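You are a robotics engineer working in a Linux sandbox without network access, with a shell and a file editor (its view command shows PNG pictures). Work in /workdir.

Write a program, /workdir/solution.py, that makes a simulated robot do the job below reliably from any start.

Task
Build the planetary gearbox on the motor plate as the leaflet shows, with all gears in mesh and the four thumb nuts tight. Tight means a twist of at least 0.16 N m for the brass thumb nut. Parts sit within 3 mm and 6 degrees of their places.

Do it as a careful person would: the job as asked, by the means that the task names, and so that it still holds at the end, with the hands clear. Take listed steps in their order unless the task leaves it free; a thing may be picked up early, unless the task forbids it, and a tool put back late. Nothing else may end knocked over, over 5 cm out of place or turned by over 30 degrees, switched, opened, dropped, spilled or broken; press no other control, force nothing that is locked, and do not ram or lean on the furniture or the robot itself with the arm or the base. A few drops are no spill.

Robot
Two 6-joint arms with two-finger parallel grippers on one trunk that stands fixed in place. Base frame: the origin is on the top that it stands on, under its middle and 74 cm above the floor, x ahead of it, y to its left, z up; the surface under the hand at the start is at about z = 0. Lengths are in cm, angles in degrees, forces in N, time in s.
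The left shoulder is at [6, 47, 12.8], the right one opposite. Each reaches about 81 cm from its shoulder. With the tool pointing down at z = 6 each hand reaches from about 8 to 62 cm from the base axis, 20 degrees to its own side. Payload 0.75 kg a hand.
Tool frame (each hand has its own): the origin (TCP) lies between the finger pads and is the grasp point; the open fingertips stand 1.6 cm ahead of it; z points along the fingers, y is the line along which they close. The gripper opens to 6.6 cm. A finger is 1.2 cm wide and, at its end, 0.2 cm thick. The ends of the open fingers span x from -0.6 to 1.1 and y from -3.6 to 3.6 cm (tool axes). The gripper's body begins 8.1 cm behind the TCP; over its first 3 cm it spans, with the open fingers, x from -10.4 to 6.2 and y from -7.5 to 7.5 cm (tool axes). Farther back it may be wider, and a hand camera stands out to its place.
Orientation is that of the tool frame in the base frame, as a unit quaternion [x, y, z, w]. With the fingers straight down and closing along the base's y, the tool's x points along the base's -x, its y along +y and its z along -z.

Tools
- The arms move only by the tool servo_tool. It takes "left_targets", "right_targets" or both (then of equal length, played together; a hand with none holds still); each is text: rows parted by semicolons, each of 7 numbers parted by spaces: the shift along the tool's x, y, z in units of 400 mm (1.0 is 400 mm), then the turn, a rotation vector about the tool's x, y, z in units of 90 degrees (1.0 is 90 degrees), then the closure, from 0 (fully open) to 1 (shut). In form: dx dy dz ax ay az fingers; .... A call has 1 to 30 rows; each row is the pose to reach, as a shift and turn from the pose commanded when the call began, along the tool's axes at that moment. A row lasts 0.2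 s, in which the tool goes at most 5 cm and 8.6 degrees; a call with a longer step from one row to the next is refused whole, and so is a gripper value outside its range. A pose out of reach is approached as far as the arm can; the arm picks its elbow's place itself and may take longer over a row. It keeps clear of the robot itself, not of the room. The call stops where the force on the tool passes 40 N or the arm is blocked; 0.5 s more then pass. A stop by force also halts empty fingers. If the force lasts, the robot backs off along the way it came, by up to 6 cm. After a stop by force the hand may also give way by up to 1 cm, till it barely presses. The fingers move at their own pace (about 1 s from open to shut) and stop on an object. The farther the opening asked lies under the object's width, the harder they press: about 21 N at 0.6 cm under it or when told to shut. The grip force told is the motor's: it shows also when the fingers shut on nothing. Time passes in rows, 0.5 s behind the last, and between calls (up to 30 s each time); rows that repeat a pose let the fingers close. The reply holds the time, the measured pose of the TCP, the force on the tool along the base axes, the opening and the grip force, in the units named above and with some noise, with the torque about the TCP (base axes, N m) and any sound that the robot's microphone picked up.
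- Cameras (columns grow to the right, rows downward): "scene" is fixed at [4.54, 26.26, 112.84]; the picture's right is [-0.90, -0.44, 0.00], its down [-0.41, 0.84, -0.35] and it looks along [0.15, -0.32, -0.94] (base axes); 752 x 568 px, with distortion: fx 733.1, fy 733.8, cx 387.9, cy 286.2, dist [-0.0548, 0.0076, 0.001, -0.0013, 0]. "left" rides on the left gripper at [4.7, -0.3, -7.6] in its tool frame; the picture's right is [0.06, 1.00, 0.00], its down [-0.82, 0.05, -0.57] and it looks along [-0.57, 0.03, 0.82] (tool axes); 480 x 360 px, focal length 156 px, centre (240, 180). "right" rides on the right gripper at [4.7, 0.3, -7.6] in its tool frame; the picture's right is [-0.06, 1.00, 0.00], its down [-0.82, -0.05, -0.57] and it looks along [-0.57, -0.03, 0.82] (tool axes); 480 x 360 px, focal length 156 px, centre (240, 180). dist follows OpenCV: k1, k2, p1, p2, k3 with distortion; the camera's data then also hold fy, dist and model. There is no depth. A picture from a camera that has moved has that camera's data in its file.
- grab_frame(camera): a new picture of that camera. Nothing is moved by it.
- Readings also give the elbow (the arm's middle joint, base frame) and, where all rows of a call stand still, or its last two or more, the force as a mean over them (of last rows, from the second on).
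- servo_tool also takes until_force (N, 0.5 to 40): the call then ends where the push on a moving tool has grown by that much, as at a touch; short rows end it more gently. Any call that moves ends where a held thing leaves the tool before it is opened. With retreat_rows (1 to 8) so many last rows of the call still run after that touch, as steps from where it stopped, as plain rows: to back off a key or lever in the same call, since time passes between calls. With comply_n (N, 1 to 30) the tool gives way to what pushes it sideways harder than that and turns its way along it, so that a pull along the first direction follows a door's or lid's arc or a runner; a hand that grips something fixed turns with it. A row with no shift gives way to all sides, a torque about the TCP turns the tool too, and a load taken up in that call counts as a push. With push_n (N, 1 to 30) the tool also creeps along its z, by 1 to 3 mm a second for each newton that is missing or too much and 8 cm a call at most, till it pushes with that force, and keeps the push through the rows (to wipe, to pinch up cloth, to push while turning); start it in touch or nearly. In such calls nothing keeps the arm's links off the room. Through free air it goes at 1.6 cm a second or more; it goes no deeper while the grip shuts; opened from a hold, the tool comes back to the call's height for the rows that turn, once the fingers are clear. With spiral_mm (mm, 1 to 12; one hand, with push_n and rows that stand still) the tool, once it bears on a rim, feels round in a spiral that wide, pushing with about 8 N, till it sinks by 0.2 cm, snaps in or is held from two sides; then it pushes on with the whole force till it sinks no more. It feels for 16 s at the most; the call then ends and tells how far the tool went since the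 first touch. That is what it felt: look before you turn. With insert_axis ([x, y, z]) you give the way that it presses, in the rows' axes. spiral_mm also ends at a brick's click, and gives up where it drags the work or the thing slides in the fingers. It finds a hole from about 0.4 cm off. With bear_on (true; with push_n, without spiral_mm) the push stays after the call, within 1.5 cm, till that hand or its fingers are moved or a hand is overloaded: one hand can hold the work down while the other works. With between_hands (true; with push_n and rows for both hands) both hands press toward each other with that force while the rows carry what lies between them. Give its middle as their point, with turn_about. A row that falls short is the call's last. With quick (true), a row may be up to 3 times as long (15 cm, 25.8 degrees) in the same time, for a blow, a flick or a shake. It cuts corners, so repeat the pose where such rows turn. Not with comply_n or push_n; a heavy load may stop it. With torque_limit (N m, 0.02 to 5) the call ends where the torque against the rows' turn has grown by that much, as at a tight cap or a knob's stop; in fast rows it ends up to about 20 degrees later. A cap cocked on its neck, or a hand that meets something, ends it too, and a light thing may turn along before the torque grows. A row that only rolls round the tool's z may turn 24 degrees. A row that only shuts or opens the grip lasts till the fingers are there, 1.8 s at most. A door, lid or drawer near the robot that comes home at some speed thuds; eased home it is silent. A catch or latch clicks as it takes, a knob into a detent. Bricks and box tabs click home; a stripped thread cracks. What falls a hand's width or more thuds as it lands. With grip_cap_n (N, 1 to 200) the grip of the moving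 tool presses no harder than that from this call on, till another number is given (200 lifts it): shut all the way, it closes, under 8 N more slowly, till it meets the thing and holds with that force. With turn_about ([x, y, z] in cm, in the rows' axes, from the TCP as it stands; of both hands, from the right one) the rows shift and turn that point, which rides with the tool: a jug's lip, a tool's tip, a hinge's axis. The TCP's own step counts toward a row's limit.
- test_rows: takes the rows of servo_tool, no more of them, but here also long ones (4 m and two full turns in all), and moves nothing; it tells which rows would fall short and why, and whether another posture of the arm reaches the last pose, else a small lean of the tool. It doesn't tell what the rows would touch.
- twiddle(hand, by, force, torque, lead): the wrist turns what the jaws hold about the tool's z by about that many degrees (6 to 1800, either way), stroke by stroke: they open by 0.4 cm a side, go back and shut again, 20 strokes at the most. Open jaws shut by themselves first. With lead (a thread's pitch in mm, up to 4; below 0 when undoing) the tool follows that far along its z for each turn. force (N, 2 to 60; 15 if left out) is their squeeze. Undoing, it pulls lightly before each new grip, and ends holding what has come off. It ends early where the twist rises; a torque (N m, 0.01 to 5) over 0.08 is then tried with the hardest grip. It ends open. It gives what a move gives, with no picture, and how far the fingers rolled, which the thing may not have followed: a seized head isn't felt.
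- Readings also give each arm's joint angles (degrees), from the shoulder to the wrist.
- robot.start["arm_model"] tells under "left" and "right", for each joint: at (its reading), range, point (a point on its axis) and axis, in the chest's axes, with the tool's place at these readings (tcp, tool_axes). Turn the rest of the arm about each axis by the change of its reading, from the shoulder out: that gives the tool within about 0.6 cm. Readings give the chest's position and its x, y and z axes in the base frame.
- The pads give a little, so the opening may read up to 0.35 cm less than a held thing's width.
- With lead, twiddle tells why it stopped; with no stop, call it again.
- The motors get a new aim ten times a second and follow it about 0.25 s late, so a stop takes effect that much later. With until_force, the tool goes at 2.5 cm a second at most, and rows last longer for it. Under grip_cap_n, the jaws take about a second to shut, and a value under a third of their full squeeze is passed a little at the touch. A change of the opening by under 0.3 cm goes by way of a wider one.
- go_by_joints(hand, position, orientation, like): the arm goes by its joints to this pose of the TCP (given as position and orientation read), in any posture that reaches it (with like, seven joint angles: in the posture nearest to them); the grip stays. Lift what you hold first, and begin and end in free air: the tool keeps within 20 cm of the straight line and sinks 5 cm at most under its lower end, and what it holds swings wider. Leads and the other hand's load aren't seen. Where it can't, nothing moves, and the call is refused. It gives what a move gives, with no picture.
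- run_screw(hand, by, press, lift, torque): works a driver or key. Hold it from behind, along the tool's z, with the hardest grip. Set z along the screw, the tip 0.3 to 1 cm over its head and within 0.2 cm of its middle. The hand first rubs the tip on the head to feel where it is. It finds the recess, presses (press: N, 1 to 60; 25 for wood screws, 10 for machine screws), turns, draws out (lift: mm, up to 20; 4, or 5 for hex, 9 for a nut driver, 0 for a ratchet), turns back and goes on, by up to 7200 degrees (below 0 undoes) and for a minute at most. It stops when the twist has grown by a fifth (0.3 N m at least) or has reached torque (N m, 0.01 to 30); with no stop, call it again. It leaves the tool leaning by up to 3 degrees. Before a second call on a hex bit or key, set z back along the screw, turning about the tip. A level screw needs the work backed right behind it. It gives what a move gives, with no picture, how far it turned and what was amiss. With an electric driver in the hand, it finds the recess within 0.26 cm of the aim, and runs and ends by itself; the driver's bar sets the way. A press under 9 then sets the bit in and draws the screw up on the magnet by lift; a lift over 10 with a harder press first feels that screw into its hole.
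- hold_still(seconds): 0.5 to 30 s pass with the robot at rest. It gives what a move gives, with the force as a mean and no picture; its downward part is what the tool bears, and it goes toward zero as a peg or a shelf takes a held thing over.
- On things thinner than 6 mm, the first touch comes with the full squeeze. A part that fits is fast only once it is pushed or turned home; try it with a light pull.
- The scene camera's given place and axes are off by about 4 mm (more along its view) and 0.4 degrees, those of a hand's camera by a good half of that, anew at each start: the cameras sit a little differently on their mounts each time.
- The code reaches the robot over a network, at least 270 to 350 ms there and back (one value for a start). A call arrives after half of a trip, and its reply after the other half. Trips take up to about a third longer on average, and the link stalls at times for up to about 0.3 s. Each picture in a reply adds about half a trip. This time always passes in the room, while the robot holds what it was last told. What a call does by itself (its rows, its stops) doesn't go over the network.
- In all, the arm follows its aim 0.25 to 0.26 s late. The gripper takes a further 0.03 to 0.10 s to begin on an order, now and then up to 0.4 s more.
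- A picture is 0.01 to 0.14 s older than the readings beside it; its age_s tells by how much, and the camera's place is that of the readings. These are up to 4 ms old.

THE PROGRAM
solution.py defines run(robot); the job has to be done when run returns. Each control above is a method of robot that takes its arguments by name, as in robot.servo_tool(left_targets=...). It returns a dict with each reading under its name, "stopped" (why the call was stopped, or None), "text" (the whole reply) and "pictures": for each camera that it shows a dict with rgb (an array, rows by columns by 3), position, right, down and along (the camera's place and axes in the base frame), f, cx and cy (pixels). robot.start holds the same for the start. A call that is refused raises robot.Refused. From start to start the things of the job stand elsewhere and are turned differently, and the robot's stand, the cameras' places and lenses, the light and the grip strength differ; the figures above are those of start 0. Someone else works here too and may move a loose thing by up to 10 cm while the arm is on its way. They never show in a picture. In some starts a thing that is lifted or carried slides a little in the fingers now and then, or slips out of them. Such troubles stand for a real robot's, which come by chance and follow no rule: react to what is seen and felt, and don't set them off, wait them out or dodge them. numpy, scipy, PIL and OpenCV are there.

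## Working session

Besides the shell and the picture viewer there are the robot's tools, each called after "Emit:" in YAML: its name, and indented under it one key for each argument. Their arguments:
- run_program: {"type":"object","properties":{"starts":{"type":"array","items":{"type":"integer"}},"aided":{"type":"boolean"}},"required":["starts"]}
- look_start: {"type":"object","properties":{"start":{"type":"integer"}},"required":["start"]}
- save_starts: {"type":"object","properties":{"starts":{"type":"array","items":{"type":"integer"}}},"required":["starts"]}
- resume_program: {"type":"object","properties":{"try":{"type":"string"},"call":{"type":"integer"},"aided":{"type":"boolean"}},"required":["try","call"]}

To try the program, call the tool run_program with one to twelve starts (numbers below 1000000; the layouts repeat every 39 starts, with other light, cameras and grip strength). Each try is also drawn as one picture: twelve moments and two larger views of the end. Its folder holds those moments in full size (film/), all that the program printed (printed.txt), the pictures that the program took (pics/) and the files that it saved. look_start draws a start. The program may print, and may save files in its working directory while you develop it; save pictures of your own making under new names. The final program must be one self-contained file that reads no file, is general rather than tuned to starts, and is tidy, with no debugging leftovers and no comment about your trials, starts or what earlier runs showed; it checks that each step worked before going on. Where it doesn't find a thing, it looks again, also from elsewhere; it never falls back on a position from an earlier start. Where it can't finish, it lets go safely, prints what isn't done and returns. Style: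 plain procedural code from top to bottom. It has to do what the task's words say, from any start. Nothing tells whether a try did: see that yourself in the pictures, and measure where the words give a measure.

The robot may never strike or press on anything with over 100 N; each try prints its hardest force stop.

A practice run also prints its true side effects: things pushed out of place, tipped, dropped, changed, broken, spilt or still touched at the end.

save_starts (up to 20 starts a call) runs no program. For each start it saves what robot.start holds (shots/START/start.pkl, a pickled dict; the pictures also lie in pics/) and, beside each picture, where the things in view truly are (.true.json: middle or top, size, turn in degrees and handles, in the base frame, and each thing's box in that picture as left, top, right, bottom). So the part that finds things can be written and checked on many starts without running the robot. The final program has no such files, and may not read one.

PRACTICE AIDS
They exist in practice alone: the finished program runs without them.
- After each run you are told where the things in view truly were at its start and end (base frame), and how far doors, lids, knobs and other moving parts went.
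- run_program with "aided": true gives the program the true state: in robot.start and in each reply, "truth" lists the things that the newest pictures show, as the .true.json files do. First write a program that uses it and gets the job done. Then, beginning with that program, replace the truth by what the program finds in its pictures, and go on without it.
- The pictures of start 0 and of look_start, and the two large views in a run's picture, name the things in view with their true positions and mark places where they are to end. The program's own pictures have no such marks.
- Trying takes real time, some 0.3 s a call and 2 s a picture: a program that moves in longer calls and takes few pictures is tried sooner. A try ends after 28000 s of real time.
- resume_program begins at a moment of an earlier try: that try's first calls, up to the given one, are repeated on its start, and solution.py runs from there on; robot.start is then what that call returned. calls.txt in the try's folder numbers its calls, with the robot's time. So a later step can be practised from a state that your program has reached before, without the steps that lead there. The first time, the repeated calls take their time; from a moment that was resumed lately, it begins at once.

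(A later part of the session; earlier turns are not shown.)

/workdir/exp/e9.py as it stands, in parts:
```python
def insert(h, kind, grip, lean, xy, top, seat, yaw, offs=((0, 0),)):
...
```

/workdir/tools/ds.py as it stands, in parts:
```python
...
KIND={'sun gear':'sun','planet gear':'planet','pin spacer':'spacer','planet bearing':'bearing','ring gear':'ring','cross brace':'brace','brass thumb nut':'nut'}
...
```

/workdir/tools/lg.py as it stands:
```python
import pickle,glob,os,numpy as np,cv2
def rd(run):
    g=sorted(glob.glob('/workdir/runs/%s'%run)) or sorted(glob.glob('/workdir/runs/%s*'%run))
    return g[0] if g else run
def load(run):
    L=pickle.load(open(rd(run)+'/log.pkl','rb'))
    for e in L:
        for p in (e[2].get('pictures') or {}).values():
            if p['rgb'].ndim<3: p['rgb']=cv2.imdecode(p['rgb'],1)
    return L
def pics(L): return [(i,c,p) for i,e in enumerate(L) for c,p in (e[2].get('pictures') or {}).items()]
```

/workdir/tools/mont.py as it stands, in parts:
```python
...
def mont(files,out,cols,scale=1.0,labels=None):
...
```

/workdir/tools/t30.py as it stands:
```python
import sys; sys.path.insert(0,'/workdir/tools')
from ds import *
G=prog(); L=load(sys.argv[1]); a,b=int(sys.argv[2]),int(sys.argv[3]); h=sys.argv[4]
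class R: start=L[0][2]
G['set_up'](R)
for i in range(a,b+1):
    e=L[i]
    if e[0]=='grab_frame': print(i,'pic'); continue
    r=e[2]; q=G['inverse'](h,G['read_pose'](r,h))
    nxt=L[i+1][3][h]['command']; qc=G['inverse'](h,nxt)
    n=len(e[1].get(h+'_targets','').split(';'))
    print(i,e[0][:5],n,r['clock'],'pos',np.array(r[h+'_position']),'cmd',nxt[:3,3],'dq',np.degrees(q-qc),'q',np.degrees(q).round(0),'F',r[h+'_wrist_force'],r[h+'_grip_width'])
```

View /workdir/view/a.png

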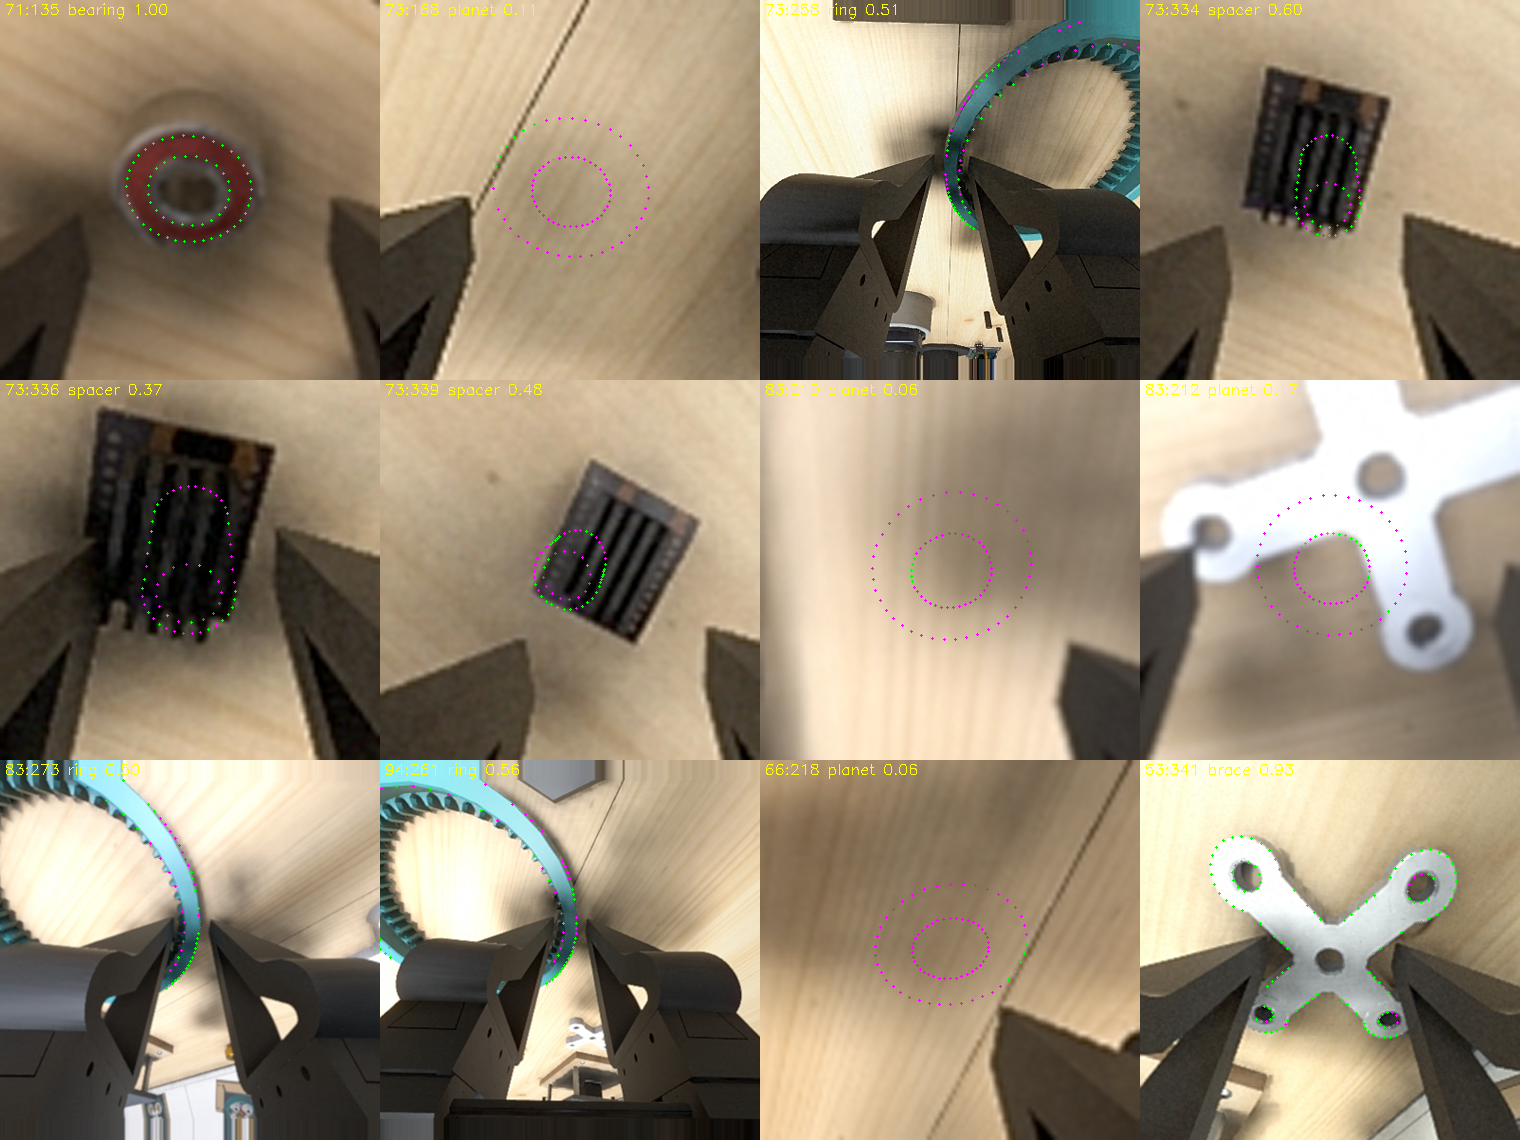

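```bash
cd /workdir && python tools/t30.py 033_start71 127 136 right | cut -c1-200; cat > tools/t45.py <<'EOF'
import sys; sys.path.insert(0,'/workdir/tools')
from ds import *
import collections
NAMES = {v:k for k,v in KIND.items()}
D=collections.defaultdict(list)
for f in ('loc28.pkl','loc33.pkl'):
  for it in pickle.load(open('/workdir/'+f,'rb')):
    if it['what']!='locate': continue
    T=[t for t in it['truth'] or [] if t['name']==NAMES[it['kind']]]
    d=min([np.hypot(t['centre'][0]-it['nums'][0],t['centre'][1]-it['nums'][1]) for t in T],default=99)
    D[it['kind'],'hover' if it['n']==0 else 'close',d<1.5].append((it['nums'][4],it['run'][-2:],it['call']))
for k in sorted(D):
    v=sorted(D[k]); s=[x[0] for x in v]
    print(k,len(v),np.percentile(s,[0,5,25,50,100]), v[:3] if k[2] else v[-4:])
EOF
python tools/t45.py
```

```text
127 servo 1 240.5 pos [ 27.23 -48.39  23.89] cmd [ 27.33 -48.47  24.24] dq [ 0.28  0.14  0.57 -0.1  -0.14  0.26] q [ -6. -28. 114.   2.  94.  -4.] F [0.1, 0.3, 0.0] 6.58
128 servo 18 245.1 pos [ 51.73 -16.     6.42] cmd [ 51.96 -15.82   6.89] dq [-0.08  0.22  0.44  0.14  0.19 -0.15] q [33. 37. 67.  3. 67. -4.] F [-5.5, -3.0, 3.2] 3.58
129 pic
130 servo 6 247.7 pos [ 52.67 -14.99   3.3 ] cmd [ 52.54 -15.19   2.44] dq [ 0.11 -0.68 -0.37 -0.06  0.23  0.07] q [34. 40. 67.  2. 61. -3.] F [-10.5, -7.1, 12.1] 3.58
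131 pic
132 servo 3 249.7 pos [ 52.56 -15.12   3.25] cmd [ 52.4  -15.54   2.3 ] dq [ 0.2  -0.62 -0.63  0.21  0.18 -1.14] q [34. 40. 67.  3. 62. -5.] F [-11.1, -6.3, 13.5] 3.58
133 pic
134 servo 3 251.7 pos [ 52.61 -15.1    3.21] cmd [ 52.4  -15.43   2.3 ] dq [ 0.19 -0.68 -0.41 -0.07 -0.09 -0.72] q [34. 40. 68.  2. 61. -4.] F [-10.0, -7.4, 12.5] 3.58
135 pic
136 servo 5 254.1 pos [ 52.65 -15.1    7.33] cmd [ 52.94 -14.87   9.95] dq [-0.04  2.31  0.58  0.03 -0.14  0.03] q [34. 38. 64.  2. 67. -4.] F [-0.3, 0.3, -2.1] 3.58
('bearing', 'close', np.False_) 1 [0. 0. 0. 0. 0.] [(0.0, '46', 95)]
('bearing', 'close', np.True_) 122 [0.78 0.92 1.   1.   1.  ] [(0.78, '81', 121), (0.81, '48', 118), (0.81, '81', 123)]
('bearing', 'hover', np.False_) 1 [0. 0. 0. 0. 0.] [(0.0, '46', 115)]
('bearing', 'hover', np.True_) 113 [0.94 1.   1.   1.   1.  ] [(0.94, '57', 96), (1.0, '40', 82), (1.0, '40', 100)]
('brace', 'close', np.True_) 27 [0.78 0.83 0.89 0.92 0.95] [(0.78, '83', 376), (0.82, '57', 341), (0.84, '57', 364)]
('brace', 'hover', np.True_) 27 [0.88 0.89 0.95 0.97 1.  ] [(0.88, '51', 322), (0.89, '68', 338), (0.89, '83', 374)]
('nut', 'close', np.False_) 96 [0.38 0.68 0.79 0.83 0.94] [(0.92, '81', 380), (0.92, '81', 485), (0.92, '94', 625), (0.94, '40', 475)]
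('nut', 'close', np.True_) 81 [0.43 0.47 0.71 0.76 0.99] [(0.43, '87', 618), (0.44, '87', 608), (0.45, '87', 598)]
('nut', 'hover', np.False_) 80 [0.16 0.63 0.8  0.84 0.97] [(0.94, '51', 412), (0.95, '46', 515), (0.95, '79', 360), (0.97, '51', 340)]
('nut', 'hover', np.True_) 64 [0.38 0.43 0.64 0.74 0.98] [(0.38, '57', 722), (0.41, '57', 513), (0.43, '57', 610)]
('planet', 'close', np.True_) 114 [0.65 0.72 0.79 0.85 0.96] [(0.65, '57', 212), (0.68, '66', 241), (0.7, '46', 226)]
('planet', 'hover', np.False_) 5 [0.05 0.05 0.05 0.09 0.2 ] [(0.05, '66', 218), (0.09, '83', 210), (0.12, '73', 168), (0.2, '83', 212)]
('planet', 'hover', np.True_) 103 [0.61 0.78 0.85 0.9  1.  ] [(0.61, '81', 228), (0.72, '79', 170), (0.74, '94', 236)]
('ring', 'close', np.True_) 29 [0.45 0.5  0.63 0.67 0.8 ] [(0.45, '83', 278), (0.49, '94', 261), (0.51, '83', 273)]
('ring', 'hover', np.False_) 1 [0.07 0.07 0.07 0.07 0.07] [(0.07, '53', 235)]
('ring', 'hover', np.True_) 30 [0.72 0.74 0.78 0.82 0.91] [(0.72, '55', 246), (0.73, '68', 228), (0.75, '48', 232)]
('spacer', 'close', np.False_) 1 [0.38 0.38 0.38 0.38 0.38] [(0.38, '73', 336)]
('spacer', 'close', np.True_) 124 [0.6  0.72 0.83 0.88 1.  ] [(0.6, '46', 335), (0.63, '66', 317), (0.67, '73', 352)]
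('spacer', 'hover', np.False_) 6 [0.38 0.38 0.39 0.42 0.57] [(0.4, '53', 370), (0.43, '53', 411), (0.47, '73', 339), (0.57, '73', 334)]
('spacer', 'hover', np.True_) 100 [0.68 0.78 0.85 0.88 1.  ] [(0.68, '73', 350), (0.72, '66', 315), (0.75, '57', 322)]
('sun', 'close', np.True_) 35 [0.82 0.83 0.89 0.91 0.98] [(0.82, '44', 64), (0.82, '55', 64), (0.84, '71', 62)]
('sun', 'hover', np.False_) 1 [0.14 0.14 0.14 0.14 0.14] [(0.14, '42', 62)]
('sun', 'hover', np.True_) 29 [0.61 0.76 0.8  0.88 0.95] [(0.61, '53', 62), (0.75, '73', 62), (0.77, '68', 61)]
```

```bash
cd /workdir && cat > tools/pics.py <<'EOF'
"""pics.py cols scale run:call ... : the pictures of these calls"""
import sys; sys.path.insert(0,'/workdir/tools')
from ds import *
ims=[];lab=[];C={}
for a in sys.argv[3:]:
    run,call=a.split(':')
    if run not in C: C[run]=pickle.load(open(rd(run)+'/log.pkl','rb'))
    for c,p in C[run][int(call)][2]['pictures'].items():
        if int(call)==0 and c!='scene': continue
        im=p['rgb'] if p['rgb'].ndim==3 else cv2.imdecode(p['rgb'],1)
        if im.shape[1]>480 and len(sys.argv)>4: im=cv2.resize(im,(480,362),interpolation=cv2.INTER_AREA)[:360]
        ims.append(im[...,::-1]); lab.append(a)
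mont(ims,'/workdir/view/a.png',int(sys.argv[1]),float(sys.argv[2]),lab)
EOF
rm -f view/a.png; python tools/pics.py 3 1.1 033_start71:0 033_start71:129 033_start71:133 033_start71:138 033_start71:144; grep -n "MOVE bearing" runs/033_start71/trace.txt | cut -c1-140; awk '$1>=160 && $1<=226' runs/033_start71/trace.txt | grep -v ' t ' | grep -v plate | cut -c1-150 | tail -42
```

```text
36:  90 MOVE bearing [ 7.56 12.82] left (0, 0) 1 0.2 TRUE [7.2, 12.8] yaw -74.0 tilt 0 z 0.0
53: 108 MOVE bearing [45.2  10.26] left (0, 0) 3 0.7 TRUE [44.5, 10.2] yaw 77.0 tilt 0 z 0.0
70: 126 MOVE bearing [ 52.84 -15.37] right (10, 0) 2 2.5 TRUE [52.2, -15.3] yaw -171.0 tilt 0 z 0.0
78: 136 MOVE bearing [ 52.63 -15.33] right (10, 0) 2 2.5 TRUE [52.2, -15.3] yaw -171.0 tilt 0 z 0.0
86: 145 MOVE bearing [ 34.95 -22.78] right (10, 0) 2 2.5 TRUE [34.4, -22.8] yaw -170.0 tilt 0 z 0.0
103: 163 MOVE bearing [ 52.64 -15.35] right (0, 0) [15.  9.  0.] 5.0 TRUE [52.2, -15.3] yaw -171.0 tilt 0 z 0.0
109: 176 MOVE bearing [15.08  8.9 ] left (0, 0) 0 0.4 TRUE [14.8, 8.9] yaw -87.0 tilt 0 z 0.0
 163 MOVE bearing [ 52.64 -15.35] right (0, 0) [15.  9.  0.] 5.0 TRUE [52.2, -15.3] yaw -171.0 tilt 0 z 0.0
 165    locate [ 52.62 -15.35  -0.19] 349.1 1.0 64 64 by [-0.02 -0.   -0.19]
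 167    locate [ 52.57 -15.37  -0.15] 349.1 1.0 64 64 by [-0.05 -0.02  0.04]
 167    miss [0.1  0.04 0.14]
 170    held [ 0.71  0.06  0.   -0.01  0.05 -0.02] 0.96 2.06
 176 MOVE bearing [15.08  8.9 ] left (0, 0) 0 0.4 TRUE [14.8, 8.9] yaw -87.0 tilt 0 z 0.0
 180    locate [15.23  9.04 -0.23] -76.6 1.0 64 64 by [ 0.15  0.14 -0.23]
 182    locate [15.23  9.05 -0.26] -76.6 1.0 64 64 by [-0.    0.01 -0.03]
 182    miss [0.04 0.01 0.03]
 185    held [ 0.62  0.53 -0.    0.05  0.01 -0.  ] 0.96 2.06
 187    held [-0.09 -0.98  0.    0.08 -0.01  0.03] 0.92 2.06
 189    held [-0.06 -0.84 -0.    0.07 -0.01  0.03] 0.94 2.06
 189    above [0.07 0.09 6.56] TRUE [31.2, 12.8] yaw 2.0 tilt 1 z 12.5
 190    worked [0.02 0.   5.03] 5.16 [-0.4, 0.6, 1.0]
 191    worked [0.03 0.02 4.42] 4.46 [1.0, 0.7, 1.4]
 193    down [ 0.03 -0.03  0.05] [1.8, -0.3, 2.0] TRUE [31.1, 12.7] yaw 3.0 tilt 1 z 5.9
 196    seated [-0.06 -0.05  0.18] 0.92 TRUE [31.1, 12.7] yaw 3.0 tilt 0 z 6.0
 196 MOVE planet [17.72 -3.53] left (0, 0) 3 0.0 TRUE [17.3, -3.6] yaw 75.0 tilt 0 z 0.0
 198    locate [17.73 -3.46  0.01] 284.9 0.92 80 80 by [0.01 0.07 0.01]
 200    locate [17.76 -3.44 -0.07] 284.9 0.91 80 80 by [ 0.03  0.02 -0.08]
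 200    miss [0.01 0.01 0.01]
 203    held [ 0.21 -0.38  0.    0.04  0.01  0.02] 0.78 2.83
 205    held [ 0.24 -0.34 -0.    0.03 -0.02  0.01] 0.84 2.83
 208    held [ 0.02 -1.26 -0.    0.08 -0.04  0.02] 0.77 2.83
 208    above [0.07 0.06 2.38] TRUE [31.3, 7.5] yaw 117.0 tilt 0 z 8.0
 209    worked [ 0.04 -0.12  1.06] 0.85 [2.4, -3.6, 5.5]
 211    held [ 0.38  3.18  0.    0.1   0.01 -0.16] 0.74 2.78
 211    above [-0.03  0.1   2.18] TRUE [31.1, 7.5] yaw 112.0 tilt 8 z 7.6
 212    worked [0.09 0.02 1.28] 0.85 [-1.1, 1.9, 6.2]
 214    held [-0.54  2.87  0.    0.1  -0.02 -0.17] 0.81 2.78
 214    above [-0.09  0.01  2.33] TRUE [31.0, 7.5] yaw 117.0 tilt 3 z 8.0
 215    worked [0.01 0.17 1.22] 0.85 [-2.0, 2.1, 8.2]
 217    held [-0.    2.12  0.    0.15  0.02 -0.18] 0.72 2.78
 217    above [-0.1  -0.1   2.32] TRUE [31.0, 7.4] yaw 107.0 tilt 3 z 8.0
 218    worked [ 0.05 -0.07  1.07] 0.85 [1.2, -1.2, 5.2]
 220    held [-1.03  2.21 -0.    0.08 -0.03 -0.1 ] 0.77 2.78
 220    above [-0.04 -0.04  2.41] TRUE [31.1, 7.4] yaw 122.0 tilt 4 z 8.1
 221    worked [-0.17 -0.    1.21] 0.85 [-1.5, 1.6, 5.4]
 223    held [-0.6   0.8   0.    0.17 -0.02 -0.15] 0.83 2.76
 223    above [0.05 0.02 2.38] TRUE [31.1, 7.5] yaw 112.0 tilt 2 z 8.2
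 224    worked [ 0.07 -0.09  1.13] 0.85 [0.8, -0.9, 6.9]
 224 ASIDE
```

View /workdir/view/a.png

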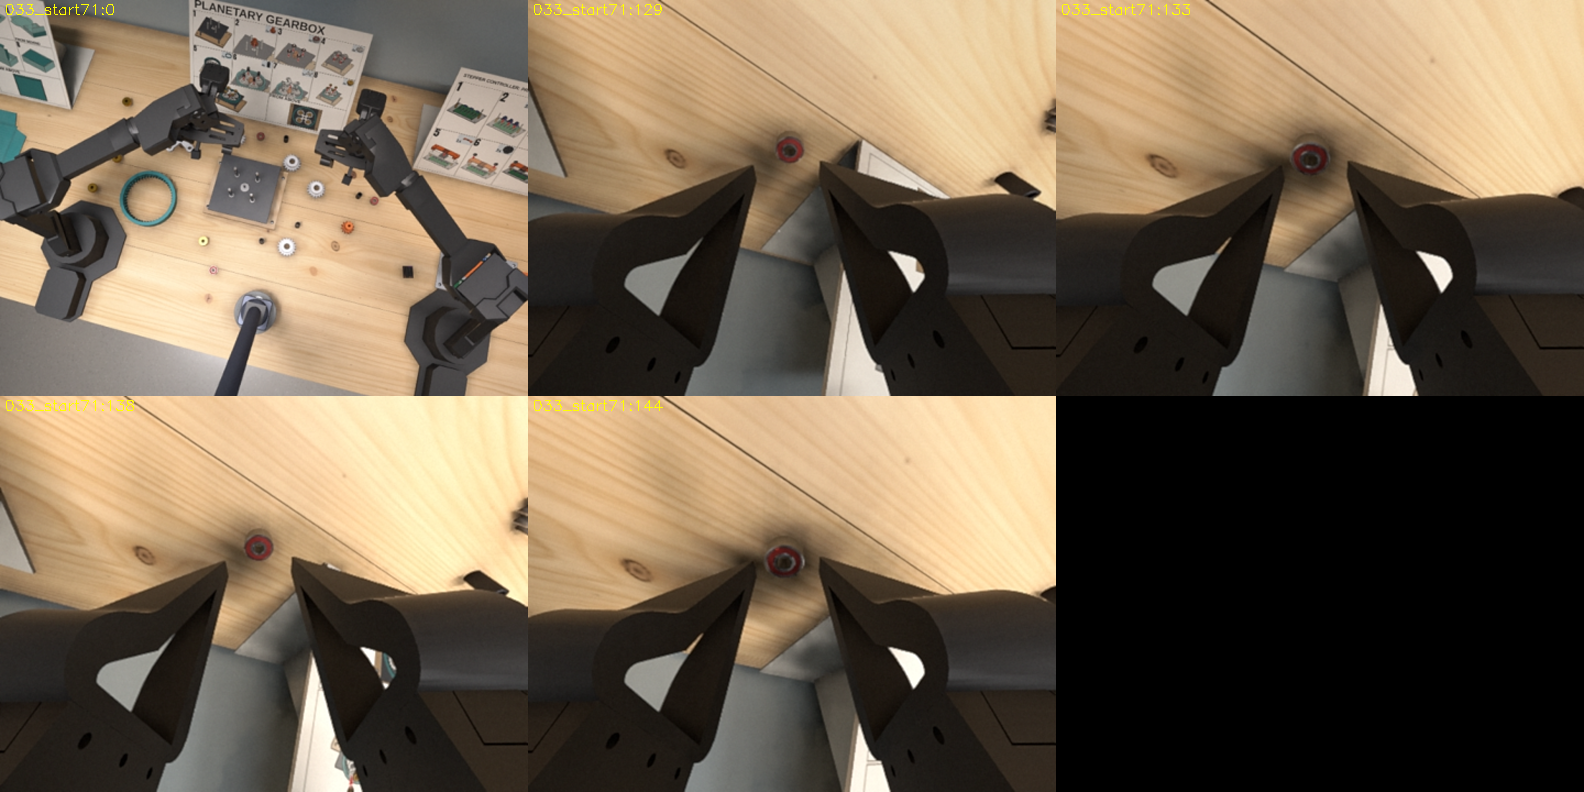

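```bash
cd /workdir && awk '$1>=468 && $1<=724' runs/033_start87/trace.txt | grep -v ' t ' | grep -vE "plate|stroke|above|worked" | cut -c1-150 | head -70; echo; awk '$1>=560 && $1<=612' runs/033_start73/trace.txt | grep -v ' t ' | grep -vE "plate" | cut -c1-150
```

```text
 468 MOVE nut [17.98  2.91] right (0, 0) 2 0.1 TRUE [14.8, 37.0] yaw -46.0 tilt 0 z 0.0
 473    locate [18.13  2.86 -0.13] 75.2 0.73 120 120 by [ 0.15 -0.05 -0.13]
 475    locate [18.56  3.28 -0.31] 75.2 0.38 120 120 by [ 0.43  0.42 -0.18]
 475    NOT THERE close
 476 MOVE nut [18.13  2.86] left (0, 0) 2 1.5 TRUE [14.8, 37.0] yaw -46.0 tilt 0 z 0.0
 481    locate [18.69  2.9   0.2 ] -74.6 0.49 120 120 by [0.56 0.03 0.2 ]
 481    NOT THERE
 483    look round 0 1
 485    look round 100 1
 488    look round -100 1
 488 MOVE nut [15.26 36.6 ] left (-10, 0) [15. -3.  0.] 4.8 TRUE [14.8, 37.0] yaw -46.0 tilt 0 z 0.0
 490    locate [15.09 36.88  0.  ] -48.3 0.83 96 96 by [-0.18  0.28  0.  ]
 492    locate [15.08 36.88  0.06] -48.3 0.87 120 120 by [-0.01  0.01  0.05]
 492    miss [0.03 0.03 0.  ]
 495    held [-0.41 -1.93  0.    0.06 -0.02 -0.08] 0.66 2.39
 500 MOVE nut [14.99 -3.02] right (0, 0) 2 0.1 TRUE [14.7, -2.9] yaw -73.0 tilt 0 z 0.0
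 505    locate [15.13 -2.95 -0.18] 78.4 0.69 120 120 by [ 0.14  0.08 -0.18]
 507    locate [15.14 -3.02 -0.14] 78.4 0.76 116 120 by [ 0.01 -0.08  0.04]
 509    locate [15.11 -3.04 -0.07] 78.4 0.76 118 120 by [-0.03 -0.02  0.07]
 511    locate [15.11 -3.01 -0.1 ] 78.4 0.71 118 120 by [ 0.    0.03 -0.03]
 511    miss [0.01 0.33 0.02]
 514    held [-0.16  0.89 -0.   -0.05 -0.02  0.02] 0.72 2.39
 516    held [ 0.49 -0.17 -0.   -0.04 -0.01  0.01] 0.79 2.39
 518    held [ 0.75  1.87  0.   -0.07  0.01  0.01] 0.76 2.39
 557    twists [0.04 0.17 0.21 0.22 0.27 0.28]
 560    seated [ 0.01 -0.02  0.04] 0.76 TRUE [30.8, -2.6] yaw -85.0 tilt 0 z 10.7
 560 SURVEY
 593 MOVE nut [18.63  2.82] right (0, 0) 3 6.1 TRUE [18.2, 3.0] yaw -131.0 tilt 60 z -0.8
 596    locate [18.72  2.75 -0.06] 76.0 0.61 120 120 by [ 0.09 -0.06 -0.06]
 598    locate [18.74  2.73 -0.01] 76.0 0.45 120 120 by [ 0.02 -0.02  0.05]
 598    NOT THERE close
 599 MOVE nut [18.72  2.75] right (0, 0) 3 8.1 TRUE [18.2, 3.0] yaw -131.0 tilt 60 z -0.8
 601    locate [18.72  2.75 -0.08] 76.0 0.62 120 120 by [ 0.   -0.   -0.08]
 603    locate [18.71  2.75 -0.03] 76.0 0.47 120 120 by [-0.01 -0.01  0.06]
 603    NOT THERE close
 604 MOVE nut [18.72  2.75] right (0, 0) 3 10.1 TRUE [18.2, 3.0] yaw -131.0 tilt 60 z -0.8
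 606    locate [18.72  2.77 -0.07] 76.0 0.58 120 120 by [ 0.01  0.02 -0.07]
 608    locate [18.75  2.74 -0.03] 76.0 0.44 120 120 by [ 0.02 -0.03  0.04]
 608    NOT THERE close
 609 MOVE nut [18.72  2.77] right (0, 0) 3 12.1 TRUE [18.2, 3.0] yaw -131.0 tilt 60 z -0.8
 611    locate [18.73  2.81 -0.12] 76.1 0.65 120 120 by [ 0.    0.04 -0.12]
 613    locate [18.73  2.76 -0.12] 76.1 0.47 120 120 by [ 0.   -0.06 -0.  ]
 613    NOT THERE close
 614 MOVE nut [18.73  2.81] right (0, 0) 3 14.1 TRUE [18.2, 3.0] yaw -131.0 tilt 60 z -0.8
 616    locate [18.73  2.76 -0.02] 76.1 0.6 120 120 by [ 0.   -0.06 -0.02]
 618    locate [18.72  2.67  0.02] 76.1 0.43 120 120 by [-0.01 -0.09  0.04]
 618    NOT THERE close
 619 MOVE nut [18.73  2.76] left (10, 0) [18. -6.  0.] 15.8 TRUE [18.2, 3.0] yaw -131.0 tilt 60 z -0.8
 624    locate [18.65  2.84  0.11] -73.9 0.43 120 120 by [-0.08  0.08  0.11]
 624    NOT THERE
 626    look round 0 1
 628    look round 100 1
 631    look round -100 1
 631 SURVEY
 663 MOVE nut [18.61  2.89] right (-10, 0) [15. -9.  0.] 19.8 TRUE [18.2, 3.0] yaw -131.0 tilt 60 z -0.8
 666    locate [18.75  2.76  0.12] 91.0 0.67 120 120 by [ 0.14 -0.13  0.12]
 668    locate [18.71  2.74  0.03] 91.0 0.57 120 120 by [-0.04 -0.02 -0.09]
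 668    miss [0.02 0.02 0.07]
 669    NOT HELD 1.68
 671 MOVE nut [18.75  2.76] right (10, 0) [15. -9.  0.] 20.8 TRUE [18.3, 3.0] yaw -88.0 tilt 90 z -0.6
 673    locate [19.02  2.94 -0.24] 61.1 0.47 120 120 by [ 0.27  0.18 -0.24]
 673    NOT THERE
 675    look round 0 1
 677    look round 100 1
 680    look round -100 1
 680 SURVEY
 713 MOVE nut [18.83  2.83] left (-10, 0) [15. -3.  0.] 24.9 TRUE [18.3, 3.0] yaw -88.0 tilt 90 z -0.6
 716    locate [18.26  2.48  0.06] 241.2 0.44 120 120 by [-0.57 -0.35  0.06]
 716    NOT THERE
 718    look round 0 1

 563    stroke 5.75 False [ 0.11 -0.12  4.78] 2.38 tz -0.00
 567    stroke 6.0 True [-0.16 -0.08  4.77] 2.33 tz -0.18
 574    twists [0.23 0.24 0.31 0.36]
 577    seated [-0.09  0.11  0.3 ] 0.89 TRUE [31.2, 12.7] yaw 110.0 tilt 0 z 10.7
 577 MOVE nut [40.19 45.98] left (0, 0) 2 2.1 TRUE [31.2, 12.7] yaw 110.0 tilt 0 z 10.7
 580    locate [40.36 46.19 -0.27] -1.7 0.63 120 120 by [ 0.17  0.21 -0.27]
 582    locate [40.33 46.23 -0.5 ] -1.7 0.67 120 120 by [-0.03  0.04 -0.24]
 584    locate [40.38 46.22 -0.55] -1.7 0.66 120 120 by [ 0.05 -0.01 -0.05]
 584    miss [0.12 0.02 0.02]
 587    held [-0.1  -1.99 -0.   -0.01  0.01 -0.  ] 0.69 2.38
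 589    held [-0.02 -1.39  0.   -0.02 -0.   -0.02] 0.64 2.38
 591    held [ 0.25 -0.06  0.   -0.06 -0.    0.03] 0.72 2.38
 591    above [0.01 0.06 6.65] TRUE [31.2, 12.7] yaw 110.0 tilt 0 z 10.7
 592    worked [-0.07  0.07  5.  ] 5.16 [0.7, 1.0, -0.1]
 593    stroke 0.46 False [0.05 0.03 4.99] 2.38 tz -0.04
 599    seated [-0.   -0.02  0.11] 0.52 TRUE [31.2, 12.7] yaw 110.0 tilt 0 z 10.7
 599    RETRY nut False None 5.32
 602 LOST nut [26.05  7.66 13.53] 1.45
 606    look round 0 1
 608    look round 100 1
 611    look round -100 1
 611     [([31.2, 12.7, 11.5], 0)]
 611 SURVEY
```

```bash
cd /workdir && python tools/t30.py 033_start87 469 476 right | cut -c1-200; rm -f view/a.png; python tools/show.py loc33.pkl 87:473 87:475 87:596 87:598 87:673 87:716 73:580 73:584 57:513 57:554 57:722 87:490; python - <<'EOF'
import sys; sys.path.insert(0,'/workdir/tools')
from lg import *
import pickle
L=pickle.load(open(rd('033_start73')+'/log.pkl','rb'))
last=None
for i,e in enumerate(L):
    if i>400:
        T=[(t['centre'],t['tilt']) for t in e[2].get('truth') or [] if t['name']=='brass thumb nut']
        if T and T!=last and (i<430 or i>575): print(i,T); last=T
EOF
```

```text
469 servo 1 944.8 pos [ 27.37 -48.32  24.52] cmd [ 27.62 -48.48  24.81] dq [ 0.34 -0.13  0.64  0.04  0.11  0.07] q [ -5. -28. 113.   2.  94.  -1.] F [-0.5, -0.8, 0.3] 6.59
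470 servo 1 945.8 pos [ 27.37 -48.32  24.52] cmd [ 27.62 -48.48  24.81] dq [ 0.34 -0.13  0.64  0.04  0.11  0.07] q [ -5. -28. 113.   2.  94.  -1.] F [-0.1, 0.4, 0.8] 6.59
471 servo 20 950.8 pos [17.16  2.7   7.56] cmd [17.79  3.07  8.57] dq [ 0.65  0.31  1.43 -0.17 -0.49  0.58] q [77. 35. 68.  1. 79.  0.] F [-1.4, -4.9, -0.5] 3.7
472 servo 2 952.2 pos [17.21  2.87  6.36] cmd [17.76  2.84  6.89] dq [ 0.64  0.47  0.21 -0.1  -0.16  0.52] q [77. 36. 69.  1. 77.  0.] F [-0.4, 0.1, 1.9] 3.7
473 pic
474 servo 6 954.9 pos [17.75  2.7   2.  ] cmd [18.04  2.77  2.26] dq [ 0.44  0.33 -0.07 -0.38  0.33  0.48] q [76. 38. 72.  1. 70. -0.] F [0.0, 0.0, 2.4] 3.72
475 pic
476 servo 5 957.3 pos [17.4   2.68  7.12] cmd [17.8   3.18  9.25] dq [ 0.29  1.65  1.28  0.04 -0.41  0.13] q [77. 35. 69.  1. 77. -0.] F [-0.4, 1.1, -2.6] 3.7
401 [([18.8, 55.7, 0.9], 0)]
576 [([31.2, 12.7, 11.5], 0)]
643 [([31.2, 12.7, 11.5], 0), ([31.2, 7.3, 11.5], 0), ([25.8, 7.4, 11.5], 180), ([25.8, 12.7, 11.5], 0)]
```

View /workdir/view/a.png

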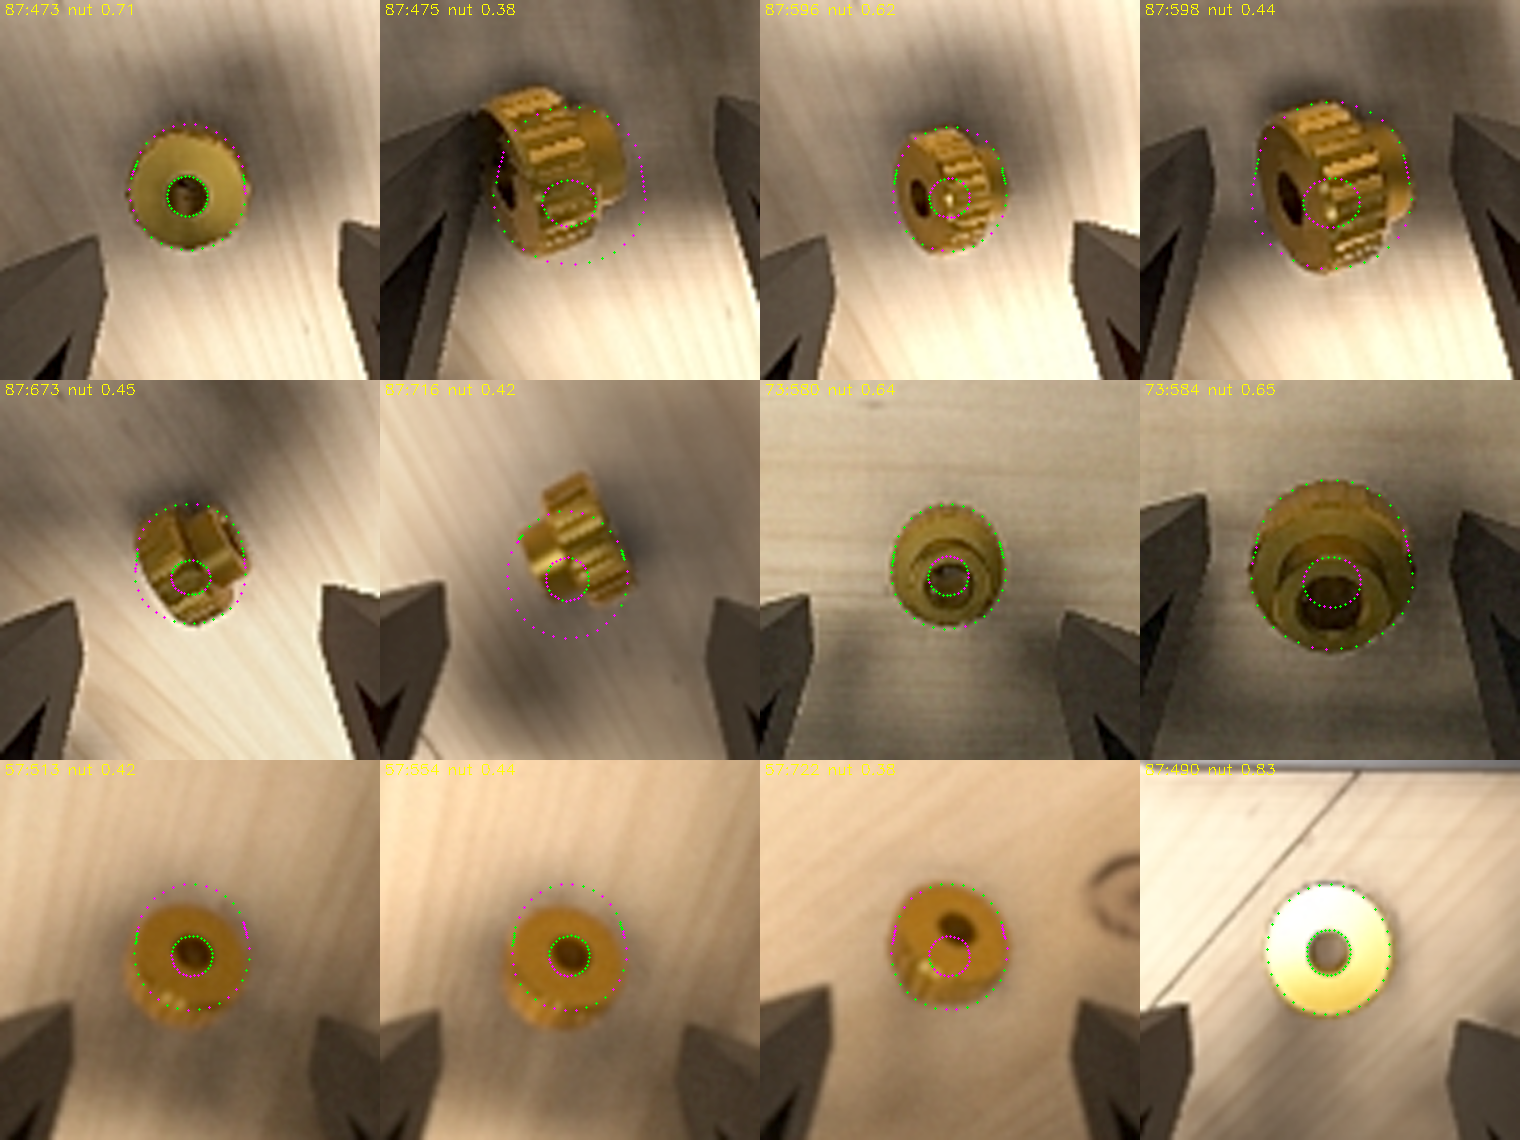

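```bash
cd /workdir && for d in runs/*/; do f=$d/trace.txt; [ -f $f ] || continue; n=$(grep -c "MOVE" $f); s=$(grep -E "LOST|NOT HELD" $f | cut -c1-50 | tr '\n' ';'); [ $n -gt 5 ] && echo "$(basename $d) moves $n $s"; done | cut -c1-220; python - <<'EOF'
import json,glob
f=sorted(glob.glob('/workdir/shots/*/pics/*scene*.true.json'))[:1]
print(f)
t=json.load(open(f[0]))
seen=set()
for x in (t if isinstance(t,list) else t.get('things',t)):
    if x['name'] not in seen: seen.add(x['name']); print(x)
EOF
```

```text
019_start12 moves 8 
019_start33 moves 27  289    NOT HELD 1.24; 296    NOT HELD 1.24; 303    NOT HELD 1.27;
019_start5 moves 6 
020_start0 moves 25 
020_start1 moves 14 
020_start10 moves 15 
020_start11 moves 23  124    NOT HELD 0.0;
020_start15 moves 42 
020_start2 moves 20 
020_start3 moves 13 
020_start4 moves 25  189    NOT HELD 0.0;
020_start6 moves 26  107 LOST bearing [38.78 -1.96 16.03] 0.0;
020_start7 moves 14 
020_start8 moves 21  450 LOST nut [30.53  1.92 13.3 ] 6.59;
020_start9 moves 40 
025_start0 moves 6 
028_start40 moves 21 
028_start42 moves 23  553    NOT HELD 0.0;
028_start44 moves 21 
028_start46 moves 27 
028_start48 moves 22 
028_start51 moves 24 
028_start52 moves 21 
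028_start53 moves 18  324 LOST spacer [36.    2.08 12.79] 0.72;
028_start55 moves 25 
028_start56 moves 21 
028_start57 moves 43  345 LOST brace [39.3  39.79 10.05] 0.0; 607    NOT HELD 0.0;
028_start58 moves 23 
033_start53 moves 22  343    NOT HELD 0.0;
033_start57 moves 34   87 LOST bearing [ 19.2  -15.62  14.72] 0.0; 388 LOST nut [20.93 16.32 13.53] 0.0;
033_start64 moves 23 
033_start66 moves 21 
033_start68 moves 21 
033_start71 moves 25 
033_start73 moves 26  408 LOST nut [36.58 31.59 11.37] 0.0; 602 LOST nut [26.05  7.66 13.53] 1.45;
033_start79 moves 21 
033_start81 moves 22 
033_start83 moves 24 
033_start87 moves 31  669    NOT HELD 1.68;
033_start94 moves 23 
['/workdir/shots/0/pics/000_scene.true.json']
{'name': 'sun gear', 'centre': [7.6, -20.9, 1.7], 'size': [3.4, 3.4, 3.3], 'yaw': -109.0, 'tilt': 0, 'foot_top_z': [0.0, 3.3], 'box': [483, 270, 504, 292]}
{'name': 'planet bearing', 'centre': [49.7, -0.5, 0.6], 'size': [2.2, 2.2, 1.1], 'yaw': -67.0, 'tilt': 0, 'foot_top_z': [0.0, 1.1], 'box': [200, 274, 215, 289]}
{'name': 'planet gear', 'centre': [16.9, 4.8, 1.2], 'size': [4.9, 4.9, 2.3], 'yaw': -68.0, 'tilt': 0, 'foot_top_z': [0.0, 2.3], 'box': [357, 380, 389, 413]}
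{'name': 'pin spacer', 'centre': [30.1, -26.7, 1.3], 'size': [1.3, 1.3, 2.6], 'yaw': -9.0, 'tilt': 0, 'foot_top_z': [0.0, 2.6], 'box': [381, 191, 390, 204]}
{'name': 'ring gear', 'centre': [29.0, 16.6, 1.2], 'size': [14.4, 14.4, 2.4], 'yaw': -91.0, 'tilt': 0, 'foot_top_z': [0.0, 2.4], 'box': [216, 383, 314, 473]}
{'name': 'cross brace', 'centre': [45.0, 18.4, 0.5], 'size': [9.6, 9.6, 1.0], 'yaw': -42.0, 'tilt': 0, 'foot_top_z': [0.0, 1.0], 'box': [139, 366, 201, 426]}
{'name': 'brass thumb nut', 'centre': [21.1, -5.3, 0.9], 'size': [2.5, 2.5, 1.7], 'yaw': -71.0, 'tilt': 0, 'foot_top_z': [0.0, 1.7], 'box': [369, 319, 385, 335]}
```

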